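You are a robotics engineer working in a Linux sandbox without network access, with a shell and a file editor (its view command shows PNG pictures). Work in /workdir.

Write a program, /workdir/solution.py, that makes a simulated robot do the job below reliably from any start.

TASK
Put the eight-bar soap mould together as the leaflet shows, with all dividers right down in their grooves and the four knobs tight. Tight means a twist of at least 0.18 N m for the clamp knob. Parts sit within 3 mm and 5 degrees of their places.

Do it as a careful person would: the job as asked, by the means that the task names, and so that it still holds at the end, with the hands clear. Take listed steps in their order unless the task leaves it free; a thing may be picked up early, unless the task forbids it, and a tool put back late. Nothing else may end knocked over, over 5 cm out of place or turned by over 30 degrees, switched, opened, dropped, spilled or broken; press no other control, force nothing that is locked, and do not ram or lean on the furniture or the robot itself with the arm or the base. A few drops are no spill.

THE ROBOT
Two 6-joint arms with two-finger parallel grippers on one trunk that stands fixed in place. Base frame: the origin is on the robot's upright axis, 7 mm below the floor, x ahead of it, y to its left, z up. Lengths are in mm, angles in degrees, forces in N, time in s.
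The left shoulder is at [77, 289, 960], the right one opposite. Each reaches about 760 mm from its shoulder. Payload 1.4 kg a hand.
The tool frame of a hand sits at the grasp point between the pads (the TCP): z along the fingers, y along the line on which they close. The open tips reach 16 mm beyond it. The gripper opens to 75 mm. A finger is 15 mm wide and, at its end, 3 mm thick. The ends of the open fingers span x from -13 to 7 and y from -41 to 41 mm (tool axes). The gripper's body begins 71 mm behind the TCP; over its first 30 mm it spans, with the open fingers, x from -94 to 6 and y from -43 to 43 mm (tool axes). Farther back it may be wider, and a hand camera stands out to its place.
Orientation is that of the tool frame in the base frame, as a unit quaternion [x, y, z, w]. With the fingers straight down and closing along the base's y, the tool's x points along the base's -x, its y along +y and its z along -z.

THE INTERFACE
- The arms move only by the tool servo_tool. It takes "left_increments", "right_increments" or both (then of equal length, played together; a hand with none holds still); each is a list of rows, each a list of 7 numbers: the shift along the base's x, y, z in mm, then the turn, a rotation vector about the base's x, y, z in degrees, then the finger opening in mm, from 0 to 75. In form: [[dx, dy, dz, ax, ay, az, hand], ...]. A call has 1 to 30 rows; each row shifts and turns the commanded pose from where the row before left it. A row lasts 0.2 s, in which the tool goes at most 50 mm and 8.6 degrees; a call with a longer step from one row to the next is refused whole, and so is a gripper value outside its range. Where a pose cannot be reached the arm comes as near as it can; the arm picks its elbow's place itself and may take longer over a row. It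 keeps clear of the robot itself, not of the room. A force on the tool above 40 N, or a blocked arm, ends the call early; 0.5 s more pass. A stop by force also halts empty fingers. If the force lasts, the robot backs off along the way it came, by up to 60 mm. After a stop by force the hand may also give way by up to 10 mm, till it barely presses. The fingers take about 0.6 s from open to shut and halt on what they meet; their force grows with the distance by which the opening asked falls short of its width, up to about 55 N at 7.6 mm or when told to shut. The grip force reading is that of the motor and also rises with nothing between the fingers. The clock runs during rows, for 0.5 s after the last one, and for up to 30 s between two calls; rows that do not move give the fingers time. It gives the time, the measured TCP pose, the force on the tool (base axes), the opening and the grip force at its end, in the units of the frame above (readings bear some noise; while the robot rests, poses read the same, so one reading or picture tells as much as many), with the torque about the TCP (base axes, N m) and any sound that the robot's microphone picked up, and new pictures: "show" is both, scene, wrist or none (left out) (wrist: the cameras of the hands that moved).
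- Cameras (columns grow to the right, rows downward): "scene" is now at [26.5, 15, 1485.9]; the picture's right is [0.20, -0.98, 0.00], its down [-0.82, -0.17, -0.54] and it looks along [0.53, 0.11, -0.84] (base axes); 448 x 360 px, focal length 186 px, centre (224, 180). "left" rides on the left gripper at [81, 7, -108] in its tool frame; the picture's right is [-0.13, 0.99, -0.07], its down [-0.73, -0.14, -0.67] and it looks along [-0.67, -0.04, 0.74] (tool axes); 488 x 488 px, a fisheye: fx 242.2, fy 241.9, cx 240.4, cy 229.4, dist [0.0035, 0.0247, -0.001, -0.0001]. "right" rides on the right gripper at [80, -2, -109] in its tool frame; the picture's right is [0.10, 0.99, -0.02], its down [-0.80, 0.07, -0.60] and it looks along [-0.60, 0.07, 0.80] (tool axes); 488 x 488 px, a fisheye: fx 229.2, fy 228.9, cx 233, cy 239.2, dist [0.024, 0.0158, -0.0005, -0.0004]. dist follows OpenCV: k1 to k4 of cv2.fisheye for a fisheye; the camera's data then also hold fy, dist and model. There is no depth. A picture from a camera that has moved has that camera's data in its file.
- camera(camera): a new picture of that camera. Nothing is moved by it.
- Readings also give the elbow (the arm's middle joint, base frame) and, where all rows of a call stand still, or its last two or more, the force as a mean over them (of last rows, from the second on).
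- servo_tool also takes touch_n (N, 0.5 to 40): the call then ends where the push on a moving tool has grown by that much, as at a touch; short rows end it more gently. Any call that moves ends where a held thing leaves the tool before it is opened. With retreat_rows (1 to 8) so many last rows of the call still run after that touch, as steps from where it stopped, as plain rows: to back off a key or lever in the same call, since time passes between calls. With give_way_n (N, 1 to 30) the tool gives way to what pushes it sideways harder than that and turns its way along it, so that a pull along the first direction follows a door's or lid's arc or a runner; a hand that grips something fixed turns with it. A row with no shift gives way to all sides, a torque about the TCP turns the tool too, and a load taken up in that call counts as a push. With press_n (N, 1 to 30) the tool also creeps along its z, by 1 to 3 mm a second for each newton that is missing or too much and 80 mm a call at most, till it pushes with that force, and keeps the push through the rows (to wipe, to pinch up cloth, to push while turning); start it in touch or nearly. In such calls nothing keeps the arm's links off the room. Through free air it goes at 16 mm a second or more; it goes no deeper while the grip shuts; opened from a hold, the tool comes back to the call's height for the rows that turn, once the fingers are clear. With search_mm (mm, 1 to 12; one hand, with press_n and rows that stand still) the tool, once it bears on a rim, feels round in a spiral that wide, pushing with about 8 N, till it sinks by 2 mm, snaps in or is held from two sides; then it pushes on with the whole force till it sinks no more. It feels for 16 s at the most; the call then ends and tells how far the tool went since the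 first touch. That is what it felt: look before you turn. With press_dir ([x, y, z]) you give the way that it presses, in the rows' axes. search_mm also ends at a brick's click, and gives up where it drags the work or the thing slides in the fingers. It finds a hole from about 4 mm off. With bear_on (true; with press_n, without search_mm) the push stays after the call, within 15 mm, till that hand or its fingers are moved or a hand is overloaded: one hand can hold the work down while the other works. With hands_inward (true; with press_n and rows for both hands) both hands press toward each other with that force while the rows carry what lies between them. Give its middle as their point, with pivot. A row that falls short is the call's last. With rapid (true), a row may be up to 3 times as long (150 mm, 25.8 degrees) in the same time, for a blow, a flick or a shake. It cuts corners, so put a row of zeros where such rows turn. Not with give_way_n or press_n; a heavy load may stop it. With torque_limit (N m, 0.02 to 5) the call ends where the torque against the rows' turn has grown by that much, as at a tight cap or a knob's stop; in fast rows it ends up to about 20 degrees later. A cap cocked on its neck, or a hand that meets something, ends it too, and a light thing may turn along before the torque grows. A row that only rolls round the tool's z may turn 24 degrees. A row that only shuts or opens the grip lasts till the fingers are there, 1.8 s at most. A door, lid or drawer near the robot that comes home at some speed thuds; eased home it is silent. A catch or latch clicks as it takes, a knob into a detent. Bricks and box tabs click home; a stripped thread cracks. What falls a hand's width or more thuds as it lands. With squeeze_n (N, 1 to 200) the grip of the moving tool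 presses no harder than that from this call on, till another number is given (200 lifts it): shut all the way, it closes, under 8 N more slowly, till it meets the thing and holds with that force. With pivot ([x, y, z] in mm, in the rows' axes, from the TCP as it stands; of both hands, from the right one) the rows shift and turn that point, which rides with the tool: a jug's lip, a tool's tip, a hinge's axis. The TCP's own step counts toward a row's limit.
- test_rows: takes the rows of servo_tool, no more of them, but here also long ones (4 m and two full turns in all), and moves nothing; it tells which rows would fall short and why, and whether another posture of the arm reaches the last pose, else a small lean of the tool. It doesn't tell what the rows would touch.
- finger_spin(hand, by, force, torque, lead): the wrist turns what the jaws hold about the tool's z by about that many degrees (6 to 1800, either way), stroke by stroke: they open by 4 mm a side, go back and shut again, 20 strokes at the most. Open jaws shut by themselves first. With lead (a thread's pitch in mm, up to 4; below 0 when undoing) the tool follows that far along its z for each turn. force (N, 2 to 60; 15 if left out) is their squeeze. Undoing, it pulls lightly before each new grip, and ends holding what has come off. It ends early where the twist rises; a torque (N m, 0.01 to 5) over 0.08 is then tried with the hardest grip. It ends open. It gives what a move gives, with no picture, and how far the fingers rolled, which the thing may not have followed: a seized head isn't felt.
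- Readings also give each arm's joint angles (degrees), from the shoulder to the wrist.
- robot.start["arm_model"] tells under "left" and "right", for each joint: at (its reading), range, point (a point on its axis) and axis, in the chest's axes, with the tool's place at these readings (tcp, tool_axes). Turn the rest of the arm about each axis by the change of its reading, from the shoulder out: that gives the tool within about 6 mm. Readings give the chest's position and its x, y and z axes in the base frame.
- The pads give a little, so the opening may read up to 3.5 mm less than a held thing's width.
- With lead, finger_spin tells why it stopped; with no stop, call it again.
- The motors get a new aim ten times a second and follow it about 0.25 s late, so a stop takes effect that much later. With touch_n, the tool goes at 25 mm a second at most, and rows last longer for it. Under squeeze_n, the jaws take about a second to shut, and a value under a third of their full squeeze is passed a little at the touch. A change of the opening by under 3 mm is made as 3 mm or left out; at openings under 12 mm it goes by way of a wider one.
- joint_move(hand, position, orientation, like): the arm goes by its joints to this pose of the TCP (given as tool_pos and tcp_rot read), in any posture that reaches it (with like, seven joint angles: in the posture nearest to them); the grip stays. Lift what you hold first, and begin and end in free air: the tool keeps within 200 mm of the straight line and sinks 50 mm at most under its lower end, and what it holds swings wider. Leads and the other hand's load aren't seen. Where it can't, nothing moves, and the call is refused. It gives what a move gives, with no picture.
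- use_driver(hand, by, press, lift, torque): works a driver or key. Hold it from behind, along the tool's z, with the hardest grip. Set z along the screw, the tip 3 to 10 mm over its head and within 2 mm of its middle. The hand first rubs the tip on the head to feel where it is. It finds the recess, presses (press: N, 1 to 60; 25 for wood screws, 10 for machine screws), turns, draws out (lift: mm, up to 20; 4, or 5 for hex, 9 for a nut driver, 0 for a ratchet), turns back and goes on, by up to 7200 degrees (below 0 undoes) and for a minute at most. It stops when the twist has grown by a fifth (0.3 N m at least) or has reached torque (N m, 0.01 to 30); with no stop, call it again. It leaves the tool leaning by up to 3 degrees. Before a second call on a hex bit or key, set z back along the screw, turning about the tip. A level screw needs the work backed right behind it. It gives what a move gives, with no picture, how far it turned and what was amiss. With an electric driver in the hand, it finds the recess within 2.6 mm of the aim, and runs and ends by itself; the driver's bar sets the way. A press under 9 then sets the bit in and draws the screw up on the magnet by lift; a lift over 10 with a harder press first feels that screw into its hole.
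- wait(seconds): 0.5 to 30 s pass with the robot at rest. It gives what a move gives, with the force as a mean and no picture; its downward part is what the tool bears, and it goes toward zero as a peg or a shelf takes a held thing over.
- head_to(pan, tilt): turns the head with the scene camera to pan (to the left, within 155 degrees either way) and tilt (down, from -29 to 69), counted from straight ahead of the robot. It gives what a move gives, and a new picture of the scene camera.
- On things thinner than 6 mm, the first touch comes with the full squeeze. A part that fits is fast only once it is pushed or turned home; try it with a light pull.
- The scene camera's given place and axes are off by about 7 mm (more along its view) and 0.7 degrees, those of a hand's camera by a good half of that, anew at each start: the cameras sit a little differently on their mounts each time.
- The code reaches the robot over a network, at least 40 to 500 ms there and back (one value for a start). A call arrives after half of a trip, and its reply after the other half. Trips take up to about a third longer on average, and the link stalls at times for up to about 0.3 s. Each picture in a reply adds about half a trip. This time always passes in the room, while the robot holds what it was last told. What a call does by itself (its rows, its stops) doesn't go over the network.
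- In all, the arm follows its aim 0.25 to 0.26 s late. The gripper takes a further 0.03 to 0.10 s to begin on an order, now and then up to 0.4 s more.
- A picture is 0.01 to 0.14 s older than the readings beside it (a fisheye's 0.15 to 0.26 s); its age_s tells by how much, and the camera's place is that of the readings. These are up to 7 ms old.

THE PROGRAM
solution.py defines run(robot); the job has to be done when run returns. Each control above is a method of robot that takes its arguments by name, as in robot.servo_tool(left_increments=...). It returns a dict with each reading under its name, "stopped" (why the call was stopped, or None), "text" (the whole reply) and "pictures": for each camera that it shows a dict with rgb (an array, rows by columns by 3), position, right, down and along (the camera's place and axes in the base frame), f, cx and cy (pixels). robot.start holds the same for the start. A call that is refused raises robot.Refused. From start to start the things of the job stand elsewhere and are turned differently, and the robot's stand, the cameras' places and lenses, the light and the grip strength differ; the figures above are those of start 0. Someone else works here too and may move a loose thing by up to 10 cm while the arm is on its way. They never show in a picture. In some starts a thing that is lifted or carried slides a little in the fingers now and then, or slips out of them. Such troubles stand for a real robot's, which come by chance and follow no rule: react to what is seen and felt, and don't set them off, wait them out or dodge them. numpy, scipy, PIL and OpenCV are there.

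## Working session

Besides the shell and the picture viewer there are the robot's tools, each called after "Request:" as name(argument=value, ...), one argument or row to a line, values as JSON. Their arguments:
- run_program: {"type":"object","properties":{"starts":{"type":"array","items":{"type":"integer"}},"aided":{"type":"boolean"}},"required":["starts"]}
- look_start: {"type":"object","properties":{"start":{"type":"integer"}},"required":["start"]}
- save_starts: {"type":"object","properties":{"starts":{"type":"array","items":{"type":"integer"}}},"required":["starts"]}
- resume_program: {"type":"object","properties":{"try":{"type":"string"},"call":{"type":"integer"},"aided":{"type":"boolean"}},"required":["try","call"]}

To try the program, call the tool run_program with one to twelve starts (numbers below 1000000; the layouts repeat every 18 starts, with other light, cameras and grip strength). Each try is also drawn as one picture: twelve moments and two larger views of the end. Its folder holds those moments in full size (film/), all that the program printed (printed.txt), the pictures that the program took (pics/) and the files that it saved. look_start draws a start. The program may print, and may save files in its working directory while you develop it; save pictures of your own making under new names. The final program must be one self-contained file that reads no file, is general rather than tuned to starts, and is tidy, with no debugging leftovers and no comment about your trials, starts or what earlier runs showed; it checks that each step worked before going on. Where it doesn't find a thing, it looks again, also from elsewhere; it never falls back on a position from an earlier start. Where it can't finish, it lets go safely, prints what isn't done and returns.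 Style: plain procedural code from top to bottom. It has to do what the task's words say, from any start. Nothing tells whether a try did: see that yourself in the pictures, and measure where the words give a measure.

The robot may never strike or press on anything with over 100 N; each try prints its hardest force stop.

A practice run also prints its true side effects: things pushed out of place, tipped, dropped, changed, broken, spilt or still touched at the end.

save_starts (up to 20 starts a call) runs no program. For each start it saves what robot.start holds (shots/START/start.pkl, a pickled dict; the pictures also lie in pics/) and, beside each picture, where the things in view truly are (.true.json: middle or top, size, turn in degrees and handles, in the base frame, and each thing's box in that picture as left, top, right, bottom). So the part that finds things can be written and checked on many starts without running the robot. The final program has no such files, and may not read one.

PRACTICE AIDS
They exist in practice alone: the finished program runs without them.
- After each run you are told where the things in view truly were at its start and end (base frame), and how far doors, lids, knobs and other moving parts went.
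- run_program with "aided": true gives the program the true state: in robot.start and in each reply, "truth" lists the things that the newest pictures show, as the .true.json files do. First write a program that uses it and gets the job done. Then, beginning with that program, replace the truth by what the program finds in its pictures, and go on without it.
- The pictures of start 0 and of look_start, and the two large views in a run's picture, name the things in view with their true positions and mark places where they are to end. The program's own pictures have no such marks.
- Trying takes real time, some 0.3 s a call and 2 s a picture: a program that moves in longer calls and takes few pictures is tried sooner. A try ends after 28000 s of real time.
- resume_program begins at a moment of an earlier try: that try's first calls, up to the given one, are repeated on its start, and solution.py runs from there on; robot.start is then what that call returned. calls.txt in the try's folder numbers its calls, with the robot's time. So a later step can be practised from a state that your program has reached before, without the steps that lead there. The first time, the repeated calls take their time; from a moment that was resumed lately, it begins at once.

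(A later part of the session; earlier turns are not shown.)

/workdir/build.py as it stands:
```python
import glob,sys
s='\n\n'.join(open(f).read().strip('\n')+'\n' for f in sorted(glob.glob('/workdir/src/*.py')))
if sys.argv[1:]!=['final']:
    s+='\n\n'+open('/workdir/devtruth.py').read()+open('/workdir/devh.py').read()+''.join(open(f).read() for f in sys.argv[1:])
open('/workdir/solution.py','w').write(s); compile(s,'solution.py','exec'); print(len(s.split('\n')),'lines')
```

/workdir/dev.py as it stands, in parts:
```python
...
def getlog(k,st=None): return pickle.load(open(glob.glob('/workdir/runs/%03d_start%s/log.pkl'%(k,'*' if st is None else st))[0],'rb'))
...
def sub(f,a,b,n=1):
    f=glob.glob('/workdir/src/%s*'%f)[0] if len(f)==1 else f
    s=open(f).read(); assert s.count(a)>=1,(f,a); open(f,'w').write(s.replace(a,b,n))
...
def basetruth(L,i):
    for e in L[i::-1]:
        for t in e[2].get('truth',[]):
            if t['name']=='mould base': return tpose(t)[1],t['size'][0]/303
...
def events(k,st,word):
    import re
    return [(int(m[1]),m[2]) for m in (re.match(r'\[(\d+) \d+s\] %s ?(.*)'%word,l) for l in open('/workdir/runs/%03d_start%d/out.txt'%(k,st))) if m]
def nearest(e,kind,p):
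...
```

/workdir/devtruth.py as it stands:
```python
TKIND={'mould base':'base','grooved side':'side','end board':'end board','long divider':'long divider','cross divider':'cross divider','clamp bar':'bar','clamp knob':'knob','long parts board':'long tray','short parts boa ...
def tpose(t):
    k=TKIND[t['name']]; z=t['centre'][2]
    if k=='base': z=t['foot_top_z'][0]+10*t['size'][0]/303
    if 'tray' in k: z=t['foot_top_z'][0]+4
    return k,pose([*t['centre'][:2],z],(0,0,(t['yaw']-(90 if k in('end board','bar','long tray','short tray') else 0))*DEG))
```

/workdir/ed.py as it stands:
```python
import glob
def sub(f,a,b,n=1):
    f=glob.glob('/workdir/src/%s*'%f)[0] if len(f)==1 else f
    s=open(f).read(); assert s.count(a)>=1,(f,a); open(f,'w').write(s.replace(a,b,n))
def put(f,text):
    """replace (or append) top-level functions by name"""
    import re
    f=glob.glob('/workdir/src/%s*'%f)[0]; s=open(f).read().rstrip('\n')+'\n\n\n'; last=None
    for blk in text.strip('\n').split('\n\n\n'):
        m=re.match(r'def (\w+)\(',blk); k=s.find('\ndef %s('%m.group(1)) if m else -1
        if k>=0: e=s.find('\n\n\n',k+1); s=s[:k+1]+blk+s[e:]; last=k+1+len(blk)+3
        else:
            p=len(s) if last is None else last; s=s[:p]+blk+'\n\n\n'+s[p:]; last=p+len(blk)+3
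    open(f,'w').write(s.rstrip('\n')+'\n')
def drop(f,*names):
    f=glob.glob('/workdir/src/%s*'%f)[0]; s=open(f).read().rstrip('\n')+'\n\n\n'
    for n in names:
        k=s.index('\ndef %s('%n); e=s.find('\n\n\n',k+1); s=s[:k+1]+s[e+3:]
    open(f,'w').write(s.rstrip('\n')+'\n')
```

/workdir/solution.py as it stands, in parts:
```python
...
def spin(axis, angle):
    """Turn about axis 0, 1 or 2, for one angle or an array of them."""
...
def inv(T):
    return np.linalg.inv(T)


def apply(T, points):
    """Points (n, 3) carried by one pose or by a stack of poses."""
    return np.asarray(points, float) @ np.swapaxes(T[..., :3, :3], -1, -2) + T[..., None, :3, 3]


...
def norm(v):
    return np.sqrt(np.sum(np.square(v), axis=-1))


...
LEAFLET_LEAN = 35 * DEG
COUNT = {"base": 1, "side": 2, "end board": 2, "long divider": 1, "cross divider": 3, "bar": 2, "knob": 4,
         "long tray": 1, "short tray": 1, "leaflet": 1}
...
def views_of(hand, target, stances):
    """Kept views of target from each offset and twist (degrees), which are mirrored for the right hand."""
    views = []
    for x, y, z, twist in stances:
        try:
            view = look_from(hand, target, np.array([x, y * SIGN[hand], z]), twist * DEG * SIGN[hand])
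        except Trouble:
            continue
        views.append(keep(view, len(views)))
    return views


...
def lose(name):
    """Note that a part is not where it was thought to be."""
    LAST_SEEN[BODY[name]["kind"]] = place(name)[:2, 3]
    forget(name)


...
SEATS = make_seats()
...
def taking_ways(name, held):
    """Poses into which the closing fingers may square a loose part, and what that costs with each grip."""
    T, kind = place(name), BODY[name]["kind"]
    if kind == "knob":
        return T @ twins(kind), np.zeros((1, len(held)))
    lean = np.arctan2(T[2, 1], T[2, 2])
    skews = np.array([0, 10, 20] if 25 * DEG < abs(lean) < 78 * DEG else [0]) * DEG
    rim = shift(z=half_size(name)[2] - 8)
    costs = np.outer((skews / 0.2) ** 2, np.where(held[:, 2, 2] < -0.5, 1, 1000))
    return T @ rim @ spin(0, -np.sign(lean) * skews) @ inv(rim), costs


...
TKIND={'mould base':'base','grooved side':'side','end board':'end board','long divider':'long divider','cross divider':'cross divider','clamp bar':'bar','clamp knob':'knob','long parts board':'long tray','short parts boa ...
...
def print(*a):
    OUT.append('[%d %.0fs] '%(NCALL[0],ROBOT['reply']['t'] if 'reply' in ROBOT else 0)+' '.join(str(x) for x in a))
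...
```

```bash
cd /workdir && python - <<'EOF'
from ed import *
sub('g',"""    return T @ rim @ spin(0, -np.sign(lean) * skews) @ inv(rim), costs""","""    costs += (len(skews) > 1) * np.minimum((held[:, 0, 3] / 15) ** 2, 8)  # what it leans on stands near its ends
    return T @ rim @ spin(0, -np.sign(lean) * skews) @ inv(rim), costs""")
EOF
python build.py && python -m pyflakes solution.py 2>/dev/null | head; cat > score.py <<'EOF'
"""python score.py run : true end state against the seats, from the aided logs"""
from dev import *
import re
k=int(sys.argv[1])
for d in sorted(glob.glob('runs/%03d_start*'%k),key=lambda d:int(d.split('start')[1])):
    st=int(d.split('start')[1]); L=getlog(k,st); got={}
    for i,e in enumerate(L):
        if e[0]!='camera' and i<len(L)-1: continue
        B,s=basetruth(L,i)
        for t in e[2].get('truth',[]):
            kd=TKIND.get(t['name']); p=apply(inv(B),[t['centre']])[0]
            for j,S in enumerate(SEATS.get(kd,[])):
                m=p-S[:3,3]*s
                if norm(m[:2])<6 and abs(m[2])<15: got[kd,j]=m[2]
    tr=[re.sub(r'the |\d+s\] Trouble: |\[','',l.strip())[:46] for l in open(d+'/out.txt') if 'Trouble:' in l]
    print(st,'%ds'%max(e[2].get('t',0) for e in L),' '.join(kd[0].upper()+','.join('%.0f'%got[kd,j] if (kd,j) in got else '-' for j in range(COUNT[kd])).replace('-0','0') for kd in SEATS),'|',len(tr),'; '.join(tr[:6]).replace('cross divider','X').replace(' is not where it was',' gone'))
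EOF
python score.py 14 | cut -c1-100
```

```text
2573 lines
0 296s S-,- E-,- L- C-,-,- B-,- K-,-,-,- | 9 36 there is no way to get a side to its seat; 38 there 
1 786s S1,1 E1,1 L0 C1,0,- B-,- K-,-,-,- | 9 334 X gone; 344 there is no way to get a X to ; 346 the
2 2600s S0,0 E0,0 L0 C2,4,3 B0,0 K1,-,1,1 | 11 78 side 2 slipped out of fingers; 160 arm finds no pl
3 1101s S0,0 E0,0 L0 C-,13,0 B-,- K-,-,-,- | 10 255 cannot convert float NaN to integer; 368 arm fin
4 2338s S0,0 E0,0 L0 C2,3,3 B0,0 K6,-,0,0 | 10 272 arm finds no place to look from; 796 knob 3 does 
6 2572s S0,0 E0,0 L1 C3,3,3 B1,1 K8,-,1,1 | 9 755 fingers did not close on knob 3; 774 fingers did n
8 1171s S1,1 E1,1 L0 C-,7,0 B-,- K-,-,-,- | 12 223 cannot convert float NaN to integer; 225 cannot c
9 1090s S14,0 E0,0 L1 C-,1,1 B-,- K-,-,-,- | 9 393 X is not in its seat; 397 X gone; 424 base gone; 
```

Request:
run_program(
  starts=[0,5,7,8,10,11,12,13,14,15,16,17],
  aided=true,
)

```text
start 0: the program ran to its end; ended at 2501 s after 1167 calls; force stops 0; side effects: bm knob1 is still touched; picture: runs/015_start0/film.png
truly, at the start (base frame, mm): mould base middle [423.0, 66.0, 791.0], turned -88.0 degrees; grooved side middle [404.0, 344.0, 777.0], turned -162.0 degrees; clamp bar middle [396.0, 487.0, 760.0], turned -73.0 degrees; grooved side middle [418.0, 302.0, 777.0], turned -162.0 degrees; clamp bar middle [377.0, 426.0, 760.0], turned -77.0 degrees; long divider middle [391.0, 385.0, 777.0], turned -162.0 degrees; end board middle [476.0, -158.0, 777.0], turned 98.0 degrees; end board middle [482.0, -201.0, 777.0], turned 98.0 degrees; cross divider middle [490.0, -259.0, 777.0], turned -175.0 degrees; cross divider middle [495.0, -287.0, 777.0], turned -172.0 degrees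; cross divider middle [488.0, -318.0, 777.0], turned -169.0 degrees; clamp knob middle [308.0, -156.0, 757.0], turned 25.0 degrees; clamp knob middle [369.0, -229.0, 764.0], turned -92.0 degrees; clamp knob middle [373.0, -281.0, 764.0], turned 162.0 degrees; clamp knob middle [357.0, -353.0, 764.0], turned -157.0 degrees; long parts board middle [390.0, 386.0, 759.0], turned -72.0 degrees
truly, at the end (base frame, mm): mould base middle [421.0, 65.0, 791.0], turned -88.0 degrees; grooved side middle [511.0, 68.0, 789.0], turned 92.0 degrees; clamp bar middle [424.0, -63.0, 817.0], turned -88.0 degrees; grooved side middle [331.0, 63.0, 789.0], turned -88.0 degrees; clamp bar middle [417.0, 193.0, 817.0], turned -88.0 degrees; long divider middle [421.0, 65.0, 789.0], turned 92.0 degrees; end board middle [424.0, -48.0, 790.0], turned 91.0 degrees; end board middle [418.0, 178.0, 790.0], turned -89.0 degrees; cross divider middle [422.0, 11.0, 789.0], turned -178.0 degrees; cross divider middle [419.0, 120.0, 789.0], turned -179.0 degrees; cross divider middle [421.0, 65.0, 790.0], turned -179.0 degrees; clamp knob middle [508.0, 196.0, 831.0], turned -113.0 degrees; clamp knob middle [328.0, 191.0, 831.0], turned -66.0 degrees; clamp knob middle [515.0, -60.0, 831.0], turned 6.0 degrees; clamp knob middle [335.0, -65.0, 831.0], turned 38.0 degrees; long parts board middle [390.0, 386.0, 759.0], turned -72.0 degrees
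[0]: raise KeyboardInterrupt
                             ^^^^^^^^^^^^^^^^^^^^^^^
KeyboardInterrupt

[1167 2499s] real 4755 cpu 151

start 5: the program ran to its end; ended at 2500 s after 1139 calls; force stops 0; side effects: the hand isn't clear of bm side0; picture: runs/015_start5/film.png
truly, at the start (base frame, mm): mould base middle [471.0, 150.0, 774.0], turned -91.0 degrees; grooved side middle [441.0, 413.0, 761.0], turned 169.0 degrees; clamp bar middle [404.0, 575.0, 743.0], turned -106.0 degrees; grooved side middle [440.0, 364.0, 761.0], turned 166.0 degrees; clamp bar middle [444.0, 504.0, 743.0], turned 85.0 degrees; long divider middle [449.0, 455.0, 760.0], turned 169.0 degrees; end board middle [490.0, -78.0, 761.0], turned 93.0 degrees; end board middle [552.0, -27.0, 753.0], turned -89.0 degrees; cross divider middle [508.0, -144.0, 760.0], turned -170.0 degrees; cross divider middle [497.0, -206.0, 760.0], turned -177.0 degrees; cross divider middle [500.0, -248.0, 760.0], turned -177.0 degrees; clamp knob middle [346.0, -98.0, 747.0], turned 36.0 degrees; clamp knob middle [438.0, -123.0, 747.0], turned 136.0 degrees; clamp knob middle [348.0, -143.0, 747.0], turned -5.0 degrees; clamp knob middle [381.0, -281.0, 747.0], turned -120.0 degrees; short parts board middle [465.0, -164.0, 742.0], turned -87.0 degrees
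truly, at the end (base frame, mm): mould base middle [439.0, 170.0, 774.0], turned -90.0 degrees; grooved side middle [527.0, 170.0, 772.0], turned 90.0 degrees; clamp bar middle [439.0, 296.0, 799.0], turned -90.0 degrees; grooved side middle [351.0, 171.0, 772.0], turned -90.0 degrees; clamp bar middle [437.0, 46.0, 799.0], turned 90.0 degrees; long divider middle [439.0, 171.0, 772.0], turned -90.0 degrees; end board middle [438.0, 60.0, 772.0], turned 89.0 degrees; end board middle [440.0, 282.0, 772.0], turned -91.0 degrees; cross divider middle [439.0, 117.0, 773.0], turned 179.0 degrees; cross divider middle [439.0, 171.0, 772.0], turned 180.0 degrees; cross divider middle [440.0, 224.0, 772.0], turned -1.0 degrees; clamp knob middle [352.0, 297.0, 813.0], turned 10.0 degrees; clamp knob middle [526.0, 44.0, 813.0], turned -164.0 degrees; clamp knob middle [528.0, 295.0, 813.0], turned 86.0 degrees; clamp knob middle [350.0, 46.0, 813.0], turned -63.0 degrees; short parts board middle [465.0, -164.0, 742.0], turned -87.0 degrees
[0]: raise KeyboardInterrupt
                             ^^^^^^^^^^^^^^^^^^^^^^^
KeyboardInterrupt

[1139 2499s] real 4791 cpu 132

start 7: the program ran to its end; ended at 2136 s after 893 calls; force stops 0; side effects: none; picture: runs/015_start7/film.png
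truly, at the start (base frame, mm): mould base middle [377.0, 251.0, 791.0], turned -74.0 degrees; grooved side middle [297.0, 530.0, 778.0], turned 171.0 degrees; clamp bar middle [320.0, 662.0, 762.0], turned 79.0 degrees; grooved side middle [287.0, 496.0, 778.0], turned 169.0 degrees; clamp bar middle [311.0, 615.0, 762.0], turned 79.0 degrees; long divider middle [303.0, 576.0, 778.0], turned 169.0 degrees; end board middle [458.0, 91.0, 778.0], turned -75.0 degrees; end board middle [447.0, 38.0, 778.0], turned 115.0 degrees; cross divider middle [471.0, 7.0, 778.0], turned -167.0 degrees; cross divider middle [488.0, -35.0, 778.0], turned -163.0 degrees; cross divider middle [487.0, -95.0, 778.0], turned -168.0 degrees; clamp knob middle [353.0, 42.0, 766.0], turned -167.0 degrees; clamp knob middle [343.0, -24.0, 766.0], turned 137.0 degrees; clamp knob middle [371.0, -60.0, 766.0], turned 108.0 degrees; clamp knob middle [340.0, -149.0, 759.0], turned -62.0 degrees; soap mould leaflet middle [659.0, 345.0, 882.0], turned -72.0 degrees
truly, at the end (base frame, mm): mould base middle [377.0, 251.0, 791.0], turned -74.0 degrees; grooved side middle [296.0, 228.0, 790.0], turned -74.0 degrees; clamp bar middle [343.0, 365.0, 816.0], turned 106.0 degrees; grooved side middle [458.0, 275.0, 790.0], turned 106.0 degrees; clamp bar middle [411.0, 136.0, 816.0], turned 106.0 degrees; long divider middle [377.0, 252.0, 789.0], turned 106.0 degrees; end board middle [347.0, 352.0, 790.0], turned -74.0 degrees; end board middle [407.0, 150.0, 790.0], turned 106.0 degrees; cross divider middle [362.0, 300.0, 790.0], turned -164.0 degrees; cross divider middle [391.0, 203.0, 789.0], turned -164.0 degrees; cross divider middle [377.0, 251.0, 790.0], turned -164.0 degrees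; clamp knob middle [424.0, 389.0, 829.0], turned 159.0 degrees; clamp knob middle [491.0, 160.0, 829.0], turned 55.0 degrees; clamp knob middle [330.0, 113.0, 829.0], turned -21.0 degrees; clamp knob middle [263.0, 342.0, 829.0], turned 30.0 degrees; long parts board middle [303.0, 577.0, 761.0], turned -101.0 degrees
[893 2136s] real 3820 cpu 106

start 8: the program ran to its end; ended at 2174 s after 931 calls; force stops 0; side effects: none; picture: runs/015_start8/film.png
truly, at the start (base frame, mm): mould base middle [511.0, 107.0, 786.0], turned -98.0 degrees; grooved side middle [493.0, 386.0, 772.0], turned 172.0 degrees; clamp bar middle [510.0, 535.0, 754.0], turned 91.0 degrees; grooved side middle [487.0, 342.0, 772.0], turned 172.0 degrees; clamp bar middle [518.0, 467.0, 754.0], turned 79.0 degrees; long divider middle [499.0, 429.0, 772.0], turned 172.0 degrees; end board middle [469.0, -104.0, 772.0], turned 81.0 degrees; end board middle [462.0, -147.0, 772.0], turned 81.0 degrees; cross divider middle [455.0, -191.0, 772.0], turned 171.0 degrees; cross divider middle [449.0, -234.0, 772.0], turned 171.0 degrees; cross divider middle [442.0, -278.0, 772.0], turned -24.0 degrees; clamp knob middle [313.0, -77.0, 759.0], turned 120.0 degrees; clamp knob middle [340.0, -117.0, 759.0], turned -86.0 degrees; clamp knob middle [304.0, -217.0, 759.0], turned -164.0 degrees; clamp knob middle [303.0, -260.0, 759.0], turned 107.0 degrees; long parts board middle [499.0, 430.0, 753.0], turned -98.0 degrees
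truly, at the end (base frame, mm): mould base middle [439.0, 113.0, 786.0], turned -97.0 degrees; grooved side middle [530.0, 101.0, 785.0], turned 83.0 degrees; clamp bar middle [455.0, 242.0, 813.0], turned 83.0 degrees; grooved side middle [348.0, 124.0, 785.0], turned -97.0 degrees; clamp bar middle [422.0, -16.0, 813.0], turned 83.0 degrees; long divider middle [440.0, 113.0, 784.0], turned 83.0 degrees; end board middle [454.0, 226.0, 785.0], turned -97.0 degrees; end board middle [425.0, -2.0, 785.0], turned 83.0 degrees; cross divider middle [433.0, 58.0, 784.0], turned 173.0 degrees; cross divider middle [439.0, 113.0, 784.0], turned 173.0 degrees; cross divider middle [446.0, 167.0, 784.0], turned 173.0 degrees; clamp knob middle [365.0, 253.0, 827.0], turned -69.0 degrees; clamp knob middle [333.0, -4.0, 827.0], turned 150.0 degrees; clamp knob middle [546.0, 231.0, 827.0], turned 95.0 degrees; clamp knob middle [513.0, -27.0, 827.0], turned -98.0 degrees; long parts board middle [500.0, 430.0, 753.0], turned -98.0 degrees
[931 2174s] real 3985 cpu 120

start 10: the program ran to its end; ended at 1711 s after 761 calls; force stops 0; side effects: none; picture: runs/015_start10/film.png
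truly, at the start (base frame, mm): mould base middle [393.0, 152.0, 796.0], turned -7.0 degrees; grooved side middle [436.0, 398.0, 781.0], turned -175.0 degrees; clamp bar middle [356.0, 550.0, 762.0], turned -94.0 degrees; grooved side middle [442.0, 349.0, 781.0], turned 2.0 degrees; clamp bar middle [447.0, 492.0, 762.0], turned 84.0 degrees; long divider middle [431.0, 425.0, 781.0], turned -175.0 degrees; end board middle [471.0, -45.0, 781.0], turned 94.0 degrees; end board middle [475.0, -91.0, 781.0], turned 94.0 degrees; cross divider middle [478.0, -138.0, 781.0], turned -176.0 degrees; cross divider middle [476.0, -172.0, 781.0], turned -175.0 degrees; cross divider middle [498.0, -231.0, 781.0], turned -11.0 degrees; clamp knob middle [348.0, -48.0, 767.0], turned 21.0 degrees; clamp knob middle [327.0, -106.0, 767.0], turned -145.0 degrees; clamp knob middle [333.0, -171.0, 767.0], turned -92.0 degrees; clamp knob middle [340.0, -255.0, 767.0], turned -29.0 degrees; short parts board middle [446.0, -139.0, 761.0], turned -86.0 degrees
truly, at the end (base frame, mm): mould base middle [393.0, 152.0, 796.0], turned -7.0 degrees; grooved side middle [404.0, 248.0, 794.0], turned 173.0 degrees; clamp bar middle [529.0, 134.0, 824.0], turned -7.0 degrees; grooved side middle [380.0, 56.0, 794.0], turned -7.0 degrees; clamp bar middle [256.0, 168.0, 824.0], turned -7.0 degrees; long divider middle [392.0, 152.0, 794.0], turned 173.0 degrees; end board middle [272.0, 167.0, 794.0], turned -7.0 degrees; end board middle [512.0, 136.0, 794.0], turned 173.0 degrees; cross divider middle [334.0, 159.0, 795.0], turned -97.0 degrees; cross divider middle [392.0, 152.0, 794.0], turned -97.0 degrees; cross divider middle [450.0, 144.0, 794.0], turned 83.0 degrees;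 clamp knob middle [269.0, 265.0, 839.0], turned 6.0 degrees; clamp knob middle [541.0, 230.0, 839.0], turned -139.0 degrees; clamp knob middle [517.0, 39.0, 839.0], turned 39.0 degrees; clamp knob middle [244.0, 74.0, 839.0], turned 26.0 degrees; long parts board middle [426.0, 446.0, 761.0], turned -90.0 degrees
[761 1711s] real 3341 cpu 96

start 11: the program did not end by itself; ended at 1561 s after 714 calls; force stops 0; side effects: bm knob0 is still touched; picture: runs/015_start11/film.png
truly, at the start (base frame, mm): mould base middle [489.0, 99.0, 795.0], turned -95.0 degrees; grooved side middle [501.0, 359.0, 780.0], turned 172.0 degrees; clamp bar middle [507.0, 526.0, 761.0], turned 81.0 degrees; grooved side middle [463.0, 297.0, 780.0], turned 179.0 degrees; clamp bar middle [484.0, 442.0, 761.0], turned -99.0 degrees; long divider middle [492.0, 405.0, 779.0], turned 172.0 degrees; end board middle [459.0, -118.0, 780.0], turned 80.0 degrees; end board middle [457.0, -186.0, 780.0], turned 83.0 degrees; cross divider middle [443.0, -209.0, 779.0], turned 170.0 degrees; cross divider middle [435.0, -255.0, 779.0], turned 170.0 degrees; cross divider middle [427.0, -300.0, 779.0], turned 170.0 degrees; clamp knob middle [310.0, -74.0, 765.0], turned 150.0 degrees; clamp knob middle [324.0, -137.0, 765.0], turned 121.0 degrees; clamp knob middle [326.0, -204.0, 765.0], turned -180.0 degrees; clamp knob middle [286.0, -252.0, 765.0], turned -39.0 degrees; long parts board middle [492.0, 406.0, 760.0], turned -98.0 degrees
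truly, at the end (base frame, mm): mould base middle [433.0, 102.0, 795.0], turned -94.0 degrees; grooved side middle [529.0, 95.0, 793.0], turned 86.0 degrees; clamp bar middle [424.0, -35.0, 822.0], turned 86.0 degrees; grooved side middle [336.0, 108.0, 793.0], turned -94.0 degrees; clamp bar middle [442.0, 239.0, 822.0], turned -94.0 degrees; long divider middle [432.0, 102.0, 792.0], turned 86.0 degrees; end board middle [424.0, -19.0, 793.0], turned 86.0 degrees; end board middle [440.0, 222.0, 793.0], turned -94.0 degrees; cross divider middle [436.0, 159.0, 792.0], turned 176.0 degrees; cross divider middle [432.0, 101.0, 792.0], turned 176.0 degrees; cross divider middle [428.0, 44.0, 793.0], turned 176.0 degrees; clamp knob middle [538.0, 232.0, 841.0], turned -114.0 degrees; clamp knob middle [347.0, 245.0, 837.0], turned -177.0 degrees; clamp knob middle [328.0, -27.0, 837.0], turned -141.0 degrees; clamp knob middle [287.0, -253.0, 765.0], turned -39.0 degrees; long parts board middle [492.0, 407.0, 760.0], turned -98.0 degrees

start 12: the program ran to its end; ended at 2501 s after 986 calls; force stops 0; side effects: the hand isn't clear of bm clamp1; picture: runs/015_start12/film.png
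truly, at the start (base frame, mm): mould base middle [464.0, 158.0, 791.0], turned -89.0 degrees; grooved side middle [454.0, 408.0, 778.0], turned -177.0 degrees; clamp bar middle [455.0, 549.0, 762.0], turned 85.0 degrees; grooved side middle [456.0, 367.0, 778.0], turned -177.0 degrees; clamp bar middle [428.0, 483.0, 762.0], turned 92.0 degrees; long divider middle [452.0, 449.0, 778.0], turned -177.0 degrees; end board middle [456.0, -103.0, 778.0], turned 82.0 degrees; end board middle [450.0, -143.0, 778.0], turned 82.0 degrees; cross divider middle [440.0, -198.0, 778.0], turned 172.0 degrees; cross divider middle [438.0, -224.0, 778.0], turned 172.0 degrees; cross divider middle [449.0, -254.0, 778.0], turned -8.0 degrees; clamp knob middle [292.0, -32.0, 758.0], turned -25.0 degrees; clamp knob middle [292.0, -93.0, 758.0], turned -83.0 degrees; clamp knob middle [312.0, -145.0, 766.0], turned -136.0 degrees; clamp knob middle [275.0, -261.0, 759.0], turned 5.0 degrees; short parts board middle [416.0, -179.0, 761.0], turned -98.0 degrees
truly, at the end (base frame, mm): mould base middle [423.0, 174.0, 791.0], turned -91.0 degrees; grooved side middle [509.0, 172.0, 790.0], turned 89.0 degrees; clamp bar middle [421.0, 53.0, 816.0], turned 89.0 degrees; grooved side middle [338.0, 175.0, 790.0], turned -91.0 degrees; clamp bar middle [425.0, 295.0, 816.0], turned 89.0 degrees; long divider middle [423.0, 174.0, 789.0], turned 89.0 degrees; end board middle [425.0, 280.0, 790.0], turned -91.0 degrees; end board middle [422.0, 67.0, 790.0], turned 89.0 degrees; cross divider middle [423.0, 174.0, 790.0], turned 179.0 degrees; cross divider middle [424.0, 225.0, 789.0], turned -1.0 degrees; cross divider middle [423.0, 122.0, 789.0], turned -1.0 degrees; clamp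 knob middle [337.0, 54.0, 829.0], turned 152.0 degrees; clamp knob middle [340.0, 296.0, 829.0], turned 126.0 degrees; clamp knob middle [510.0, 294.0, 833.0], turned -38.0 degrees; clamp knob middle [275.0, -261.0, 759.0], turned 5.0 degrees; long parts board middle [452.0, 450.0, 761.0], turned -87.0 degrees
[0]: raise KeyboardInterrupt
                             ^^^^^^^^^^^^^^^^^^^^^^^
KeyboardInterrupt

[986 2497s] real 4501 cpu 129

start 13: the program ran to its end; ended at 2502 s after 1088 calls; force stops 0; side effects: bm knob0 is still touched; picture: runs/015_start13/film.png
truly, at the start (base frame, mm): mould base middle [365.0, 227.0, 773.0], turned -70.0 degrees; grooved side middle [317.0, 477.0, 760.0], turned -162.0 degrees; clamp bar middle [226.0, 614.0, 741.0], turned 114.0 degrees; grooved side middle [331.0, 415.0, 760.0], turned -164.0 degrees; clamp bar middle [277.0, 539.0, 744.0], turned 105.0 degrees; long divider middle [302.0, 501.0, 760.0], turned -165.0 degrees; end board middle [434.0, 24.0, 760.0], turned 102.0 degrees; end board middle [426.0, -47.0, 760.0], turned 105.0 degrees; cross divider middle [444.0, -71.0, 760.0], turned -163.0 degrees; cross divider middle [447.0, -124.0, 760.0], turned -165.0 degrees; cross divider middle [458.0, -163.0, 760.0], turned -148.0 degrees; clamp knob middle [316.0, -39.0, 748.0], turned 110.0 degrees; clamp knob middle [319.0, -82.0, 748.0], turned -176.0 degrees; clamp knob middle [327.0, -131.0, 748.0], turned -126.0 degrees; clamp knob middle [283.0, -200.0, 740.0], turned 5.0 degrees; long parts board middle [302.0, 502.0, 743.0], turned -75.0 degrees
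truly, at the end (base frame, mm): mould base middle [362.0, 224.0, 773.0], turned -72.0 degrees; grooved side middle [283.0, 197.0, 772.0], turned -72.0 degrees; clamp bar middle [325.0, 336.0, 797.0], turned 108.0 degrees; grooved side middle [441.0, 249.0, 772.0], turned 108.0 degrees; clamp bar middle [399.0, 112.0, 797.0], turned 108.0 degrees; long divider middle [361.0, 223.0, 772.0], turned 108.0 degrees; end board middle [329.0, 322.0, 772.0], turned -72.0 degrees; cross divider middle [346.0, 271.0, 773.0], turned -162.0 degrees; cross divider middle [377.0, 175.0, 773.0], turned -162.0 degrees; cross divider middle [361.0, 223.0, 773.0], turned -162.0 degrees; clamp knob middle [477.0, 137.0, 810.0], turned 74.0 degrees; clamp knob middle [319.0, -81.0, 748.0], turned -176.0 degrees; clamp knob middle [326.0, -131.0, 748.0], turned -126.0 degrees; clamp knob middle [283.0, -200.0, 740.0], turned 5.0 degrees; soap mould leaflet middle [630.0, 239.0, 865.0], turned -76.0 degrees; short parts board middle [409.0, -92.0, 743.0], turned -75.0 degrees
[0]: raise KeyboardInterrupt
                             ^^^^^^^^^^^^^^^^^^^^^^^
KeyboardInterrupt

[1088 2499s] real 5305 cpu 89

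start 14: the program ran to its end; ended at 2501 s after 1190 calls; force stops 0; side effects: none; picture: runs/015_start14/film.png
truly, at the start (base frame, mm): mould base middle [470.0, 133.0, 781.0], turned -109.0 degrees; grooved side middle [427.0, 404.0, 767.0], turned 173.0 degrees; clamp bar middle [477.0, 545.0, 750.0], turned -111.0 degrees; grooved side middle [439.0, 354.0, 767.0], turned 169.0 degrees; clamp bar middle [464.0, 479.0, 750.0], turned 79.0 degrees; long divider middle [456.0, 438.0, 767.0], turned 169.0 degrees; end board middle [515.0, -115.0, 767.0], turned 85.0 degrees; end board middle [512.0, -157.0, 767.0], turned 85.0 degrees; cross divider middle [508.0, -200.0, 767.0], turned 175.0 degrees; cross divider middle [496.0, -252.0, 767.0], turned 176.0 degrees; cross divider middle [500.0, -284.0, 767.0], turned 175.0 degrees; clamp knob middle [403.0, -94.0, 754.0], turned 92.0 degrees; clamp knob middle [373.0, -164.0, 754.0], turned -154.0 degrees; clamp knob middle [343.0, -213.0, 749.0], turned -59.0 degrees; clamp knob middle [373.0, -250.0, 754.0], turned -174.0 degrees; long parts board middle [456.0, 439.0, 749.0], turned -101.0 degrees
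truly, at the end (base frame, mm): mould base middle [470.0, 134.0, 781.0], turned -108.0 degrees; grooved side middle [386.0, 161.0, 779.0], turned -108.0 degrees; clamp bar middle [508.0, 252.0, 806.0], turned -108.0 degrees; grooved side middle [553.0, 106.0, 779.0], turned 72.0 degrees; clamp bar middle [430.0, 15.0, 806.0], turned 72.0 degrees; long divider middle [470.0, 133.0, 779.0], turned 72.0 degrees; end board middle [505.0, 238.0, 779.0], turned -108.0 degrees; end board middle [434.0, 28.0, 779.0], turned 72.0 degrees; cross divider middle [453.0, 83.0, 779.0], turned 162.0 degrees; cross divider middle [486.0, 184.0, 779.0], turned -18.0 degrees; cross divider middle [469.0, 133.0, 779.0], turned -18.0 degrees; clamp knob middle [347.0, 42.0, 820.0], turned -107.0 degrees; clamp knob middle [593.0, 225.0, 820.0], turned -68.0 degrees; clamp knob middle [426.0, 281.0, 820.0], turned -105.0 degrees; clamp knob middle [381.0, -115.0, 754.0], turned 169.0 degrees; short parts board middle [479.0, -195.0, 749.0], turned -95.0 degrees
[0]: raise KeyboardInterrupt
                             ^^^^^^^^^^^^^^^^^^^^^^^
KeyboardInterrupt

[1190 2499s] real 4366 cpu 185

start 15: the program ran to its end; ended at 2500 s after 1009 calls; force stops 0; side effects: bm clamp1 is still touched; bm knob3 is still touched; picture: runs/015_start15/film.png
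truly, at the start (base frame, mm): mould base middle [507.0, 205.0, 791.0], turned 173.0 degrees; grooved side middle [434.0, 531.0, 778.0], turned -174.0 degrees; clamp bar middle [388.0, 666.0, 761.0], turned -83.0 degrees; grooved side middle [449.0, 480.0, 778.0], turned -178.0 degrees; clamp bar middle [421.0, 601.0, 761.0], turned 96.0 degrees; long divider middle [445.0, 567.0, 777.0], turned -173.0 degrees; end board middle [581.0, 37.0, 778.0], turned 91.0 degrees; end board middle [577.0, -24.0, 778.0], turned 90.0 degrees; cross divider middle [582.0, -46.0, 777.0], turned -179.0 degrees; cross divider middle [565.0, -67.0, 777.0], turned -179.0 degrees; cross divider middle [583.0, -129.0, 777.0], turned -179.0 degrees; clamp knob middle [440.0, 47.0, 765.0], turned 20.0 degrees; clamp knob middle [438.0, -4.0, 765.0], turned 90.0 degrees; clamp knob middle [453.0, -69.0, 765.0], turned -65.0 degrees; clamp knob middle [441.0, -146.0, 765.0], turned 139.0 degrees; long parts board middle [445.0, 568.0, 760.0], turned -83.0 degrees
truly, at the end (base frame, mm): mould base middle [433.0, 222.0, 791.0], turned 171.0 degrees; grooved side middle [418.0, 137.0, 789.0], turned -9.0 degrees; clamp bar middle [311.0, 243.0, 816.0], turned 171.0 degrees; grooved side middle [446.0, 308.0, 789.0], turned 171.0 degrees; clamp bar middle [554.0, 202.0, 816.0], turned -9.0 degrees; long divider middle [432.0, 223.0, 789.0], turned 171.0 degrees; end board middle [539.0, 205.0, 789.0], turned 171.0 degrees; cross divider middle [483.0, 214.0, 789.0], turned 81.0 degrees; cross divider middle [380.0, 231.0, 789.0], turned -99.0 degrees; cross divider middle [432.0, 222.0, 789.0], turned -99.0 degrees; clamp knob middle [298.0, 157.0, 829.0], turned -76.0 degrees; clamp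 knob middle [567.0, 288.0, 829.0], turned -137.0 degrees; clamp knob middle [540.0, 118.0, 829.0], turned 125.0 degrees; short parts board middle [553.0, -45.0, 760.0], turned -89.0 degrees; soap mould leaflet middle [776.0, 314.0, 881.0], turned -79.0 degrees
[0]: raise KeyboardInterrupt
                             ^^^^^^^^^^^^^^^^^^^^^^^
KeyboardInterrupt

[1009 2498s] real 4803 cpu 121

start 16: the program ran to its end; ended at 2502 s after 1000 calls; force stops 0; side effects: bm knob2 is still touched; bm base hangs over the edge; picture: runs/015_start16/film.png
truly, at the start (base frame, mm): mould base middle [477.0, 84.0, 782.0], turned 173.0 degrees; grooved side middle [506.0, 397.0, 768.0], turned -171.0 degrees; clamp bar middle [510.0, 531.0, 750.0], turned 93.0 degrees; grooved side middle [502.0, 347.0, 768.0], turned -170.0 degrees; clamp bar middle [512.0, 478.0, 750.0], turned 96.0 degrees; long divider middle [514.0, 434.0, 767.0], turned -168.0 degrees; end board middle [505.0, -109.0, 768.0], turned 82.0 degrees; end board middle [499.0, -153.0, 768.0], turned 82.0 degrees; cross divider middle [490.0, -178.0, 767.0], turned 169.0 degrees; cross divider middle [488.0, -260.0, 767.0], turned 165.0 degrees; cross divider middle [478.0, -301.0, 767.0], turned 175.0 degrees; clamp knob middle [377.0, -66.0, 754.0], turned 172.0 degrees; clamp knob middle [383.0, -128.0, 754.0], turned -38.0 degrees; clamp knob middle [343.0, -215.0, 754.0], turned -178.0 degrees; clamp knob middle [357.0, -272.0, 754.0], turned 101.0 degrees; long parts board middle [514.0, 435.0, 748.0], turned -87.0 degrees
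truly, at the end (base frame, mm): mould base middle [419.0, 81.0, 782.0], turned 165.0 degrees; grooved side middle [396.0, -9.0, 780.0], turned -15.0 degrees; clamp bar middle [545.0, 47.0, 808.0], turned 165.0 degrees; grooved side middle [443.0, 171.0, 780.0], turned 165.0 degrees; clamp bar middle [292.0, 115.0, 808.0], turned -15.0 degrees; long divider middle [420.0, 81.0, 780.0], turned 165.0 degrees; end board middle [531.0, 51.0, 780.0], turned 165.0 degrees; end board middle [307.0, 110.0, 780.0], turned -15.0 degrees; cross divider middle [365.0, 95.0, 781.0], turned -104.0 degrees; cross divider middle [419.0, 81.0, 780.0], turned -104.0 degrees; cross divider middle [473.0, 66.0, 780.0], turned -104.0 degrees; clamp knob middle [316.0, 204.0, 823.0], turned 77.0 degrees; clamp knob middle [269.0, 26.0, 823.0], turned 47.0 degrees; clamp knob middle [524.0, -41.0, 845.0], turned -105.0 degrees; clamp knob middle [687.0, -94.0, 754.0], turned 71.0 degrees; short parts board middle [462.0, -191.0, 748.0], turned -98.0 degrees
[0]: raise KeyboardInterrupt
                             ^^^^^^^^^^^^^^^^^^^^^^^
KeyboardInterrupt

[1000 2498s] real 4349 cpu 170

start 17: the program ran to its end; ended at 1684 s after 737 calls; force stops 0; side effects: bm cross0 is still touched; picture: runs/015_start17/film.png
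truly, at the start (base frame, mm): mould base middle [540.0, 152.0, 781.0], turned -81.0 degrees; grooved side middle [455.0, 459.0, 769.0], turned -180.0 degrees; clamp bar middle [465.0, 591.0, 752.0], turned 90.0 degrees; grooved side middle [453.0, 415.0, 769.0], turned -179.0 degrees; clamp bar middle [477.0, 536.0, 752.0], turned 96.0 degrees; long divider middle [472.0, 490.0, 768.0], turned 179.0 degrees; end board middle [509.0, -51.0, 769.0], turned 105.0 degrees; end board middle [519.0, -90.0, 769.0], turned 105.0 degrees; cross divider middle [520.0, -115.0, 768.0], turned -164.0 degrees; cross divider middle [539.0, -168.0, 768.0], turned -165.0 degrees; cross divider middle [549.0, -207.0, 768.0], turned -165.0 degrees; clamp knob middle [374.0, -67.0, 756.0], turned -156.0 degrees; clamp knob middle [407.0, -154.0, 756.0], turned -52.0 degrees; clamp knob middle [423.0, -203.0, 756.0], turned -119.0 degrees; clamp knob middle [396.0, -223.0, 752.0], turned 169.0 degrees; long parts board middle [465.0, 504.0, 751.0], turned -90.0 degrees
truly, at the end (base frame, mm): mould base middle [486.0, 175.0, 781.0], turned -91.0 degrees; grooved side middle [402.0, 177.0, 780.0], turned -91.0 degrees; clamp bar middle [465.0, 591.0, 752.0], turned 90.0 degrees; grooved side middle [569.0, 174.0, 780.0], turned 89.0 degrees; clamp bar middle [477.0, 536.0, 752.0], turned 96.0 degrees; long divider middle [485.0, 176.0, 779.0], turned -91.0 degrees; end board middle [484.0, 71.0, 780.0], turned 89.0 degrees; end board middle [487.0, 280.0, 780.0], turned -91.0 degrees; cross divider middle [242.0, 462.0, 961.0], turned -150.0 degrees; cross divider middle [486.0, 175.0, 780.0], turned 179.0 degrees; cross divider middle [485.0, 125.0, 780.0], turned 179.0 degrees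; clamp knob middle [381.0, -73.0, 756.0], turned -162.0 degrees; clamp knob middle [414.0, -168.0, 756.0], turned -56.0 degrees; clamp knob middle [426.0, -217.0, 756.0], turned -123.0 degrees; clamp knob middle [393.0, -224.0, 751.0], turned 172.0 degrees; long parts board middle [465.0, 504.0, 751.0], turned -90.0 degrees
[737 1684s] Not done: 1 x cross divider
[737 1684s] real 3112 cpu 150
```

```bash
cd /workdir && python score.py 15
```

```text
0 2501s S0,0 E0,0 L0 C0,1,0 B0,0 K0,0,0,0 | 11 616 fingers did not close on knob; 619 arm does not reach that far; 622 arm does not reach that far; 625 arm does not reach that far; 628 arm does not reach that far; 631 arm does not reach that far
5 2500s S0,0 E0,0 L1 C1,1,2 B1,1 K1,1,1,1 | 3 388 arm was stopped on its way; 412 X 3 is not in its seat; 426 X gone
7 2136s S0,0 E0,0 L0 C1,1,0 B1,1 K1,1,1,1 | 0 
8 2173s S1,1 E1,1 L0 C0,0,0 B1,1 K1,1,1,1 | 1 479 knob did not go in
10 1710s S0,0 E0,0 L1 C2,1,1 B1,1 K1,1,1,1 | 0 Traceback (most recent call last):
  File "/workdir/score.py", line 6, in <module>
    st=int(d.split('start')[1]); L=getlog(k,st); got={}
                                   ~~~~~~^^^^^^
  File "/workdir/dev.py", line 21, in getlog
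    def getlog(k,st=None): return pickle.load(open(glob.glob('/workdir/runs/%03d_start%s/log.pkl'%(k,'*' if st is None else st))[0],'rb'))
                                                   ~~~~~~~~~~~~~~~~~~~~~~~~~~~~~~~~~~~~~~~~~~~~~~~~~~~~~~~~~~~~~~~~~~~~~~~~~~~~~^^^
IndexError: list index out of range
```

```bash
cd /workdir && ls && wc -l src/*.py && cat score.py && cat lg.py && ls runs* 2>/dev/null | head -50
```

```text
build.py
cal0.py
cal1.py
cal2.py
cal3.py
dev.py
devh.py
devtruth.py
e1.py
ed.py
explib.py
feas.py
kin.py
lg.py
pics
plan.py
runs
score.py
shots
solution.py
src
start0
t1.py
t_al.py
t_det.py
t_knob.py
t_plan.py
t_scene.py
t_track.py
tmp
tools_view.py
x1.py
x2.py
x3.py
x4.py
   176 src/a_geom.py
   117 src/b_shapes.py
   197 src/c_belief.py
   339 src/d_vision.py
   317 src/e_motion.py
   467 src/f_find.py
   238 src/g_plan.py
   508 src/h_skills.py
   119 src/i_job.py
  2478 total
"""python score.py run : true end state against the seats, from the aided logs"""
from dev import *
import re
k=int(sys.argv[1])
for d in sorted(glob.glob('runs/%03d_start*'%k),key=lambda d:int(d.split('start')[1])):
    st=int(d.split('start')[1]); L=getlog(k,st); got={}
    for i,e in enumerate(L):
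        if e[0]!='camera' and i<len(L)-1: continue
        B,s=basetruth(L,i)
        for t in e[2].get('truth',[]):
            kd=TKIND.get(t['name']); p=apply(inv(B),[t['centre']])[0]
            for j,S in enumerate(SEATS.get(kd,[])):
                m=p-S[:3,3]*s
                if norm(m[:2])<6 and abs(m[2])<15: got[kd,j]=m[2]
    tr=[re.sub(r'the |\d+s\] Trouble: |\[','',l.strip())[:46] for l in open(d+'/out.txt') if 'Trouble:' in l]
    print(st,'%ds'%max(e[2].get('t',0) for e in L),' '.join(kd[0].upper()+','.join('%.0f'%got[kd,j] if (kd,j) in got else '-' for j in range(COUNT[kd])).replace('-0','0') for kd in SEATS),'|',len(tr),'; '.join(tr[:6]).replace('cross divider','X').replace(' is not where it was',' gone'))
"""compact log: python lg.py run start [from to] [level]"""
import sys,re,glob
k,st=int(sys.argv[1]),sys.argv[2]; a,b=(int(sys.argv[3]),int(sys.argv[4])) if len(sys.argv)>4 else (0,99999); lev=sys.argv[5] if len(sys.argv)>5 else ''
out='';last=None
for l in open(glob.glob('runs/%03d_start%s/out.txt'%(k,st))[0]):
    m=re.match(r'\[(\d+) (\d+)s\] (.*)',l)
    if not m or not a<=int(m[1])<=b: continue
    s=m[3]; w=s.split()[0] if s.split() else ''
    for x,y in (('cross divider ','X'),('long divider','L'),('end board ','E'),('side ','S'),('knob ','K'),('bar ','B'),('left','l'),('right','r'),('array',''),('servo_tool','')): s=s.replace(x,y)
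    s=re.sub(r' +',' ',s).replace('[ ','[').replace(' ]',']').strip()
    if w=='look':
        if 'l' in lev: out+='\n    #%s %s'%(m[1],s[5:])
    elif w=='enrol':
        if 'e' in lev: out+=' | '+s[6:]
    elif w=='plan':
        if 'p' in lev: out+=' | '+s
    elif w=='misfit':
        if 'm' in lev: out+=' m'+s[s.index('['):]
    elif w=='feel_down': out+=' f' if 'm' in lev else ''
    elif w=='stroke':
        if 's' in lev: out+='\n    #%s %s'%(m[1],s[7:])
    elif w in('shut_on','let_go','recover','Traceback'): pass
    elif w=='!!': out+=' !!#'+m[1]+re.sub(r'stopped in row|; the commanded pose is now the measured one','',s[5:])[:110]
    elif l[m.start(3)]==' ': out+=' <'+s+'>' if 'n' in lev else ''
    else: out+=('\n' if lev else '; ')+'%s/%ss %s'%(m[1],m[2],s[:70])
print(out)
002_start1
003_start0
004_start0
005_start0
005_start4
007_start0
007_start6
007_start9
008_start6
008_start9
009_start17
010_start0
010_start2
011_start0
011_start17
012_start0
012_start1
012_start2
013_start180
013_start181
013_start183
013_start184
013_start185
013_start187
013_start188
013_start189
013_start190
013_start193
013_start194
013_start195
014_start0
014_start1
014_start2
014_start3
014_start4
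014_start6
014_start8
014_start9
015_start0
015_start10
015_start11
015_start12
015_start13
015_start14
015_start15
015_start16
015_start17
015_start5
015_start7
015_start8
```

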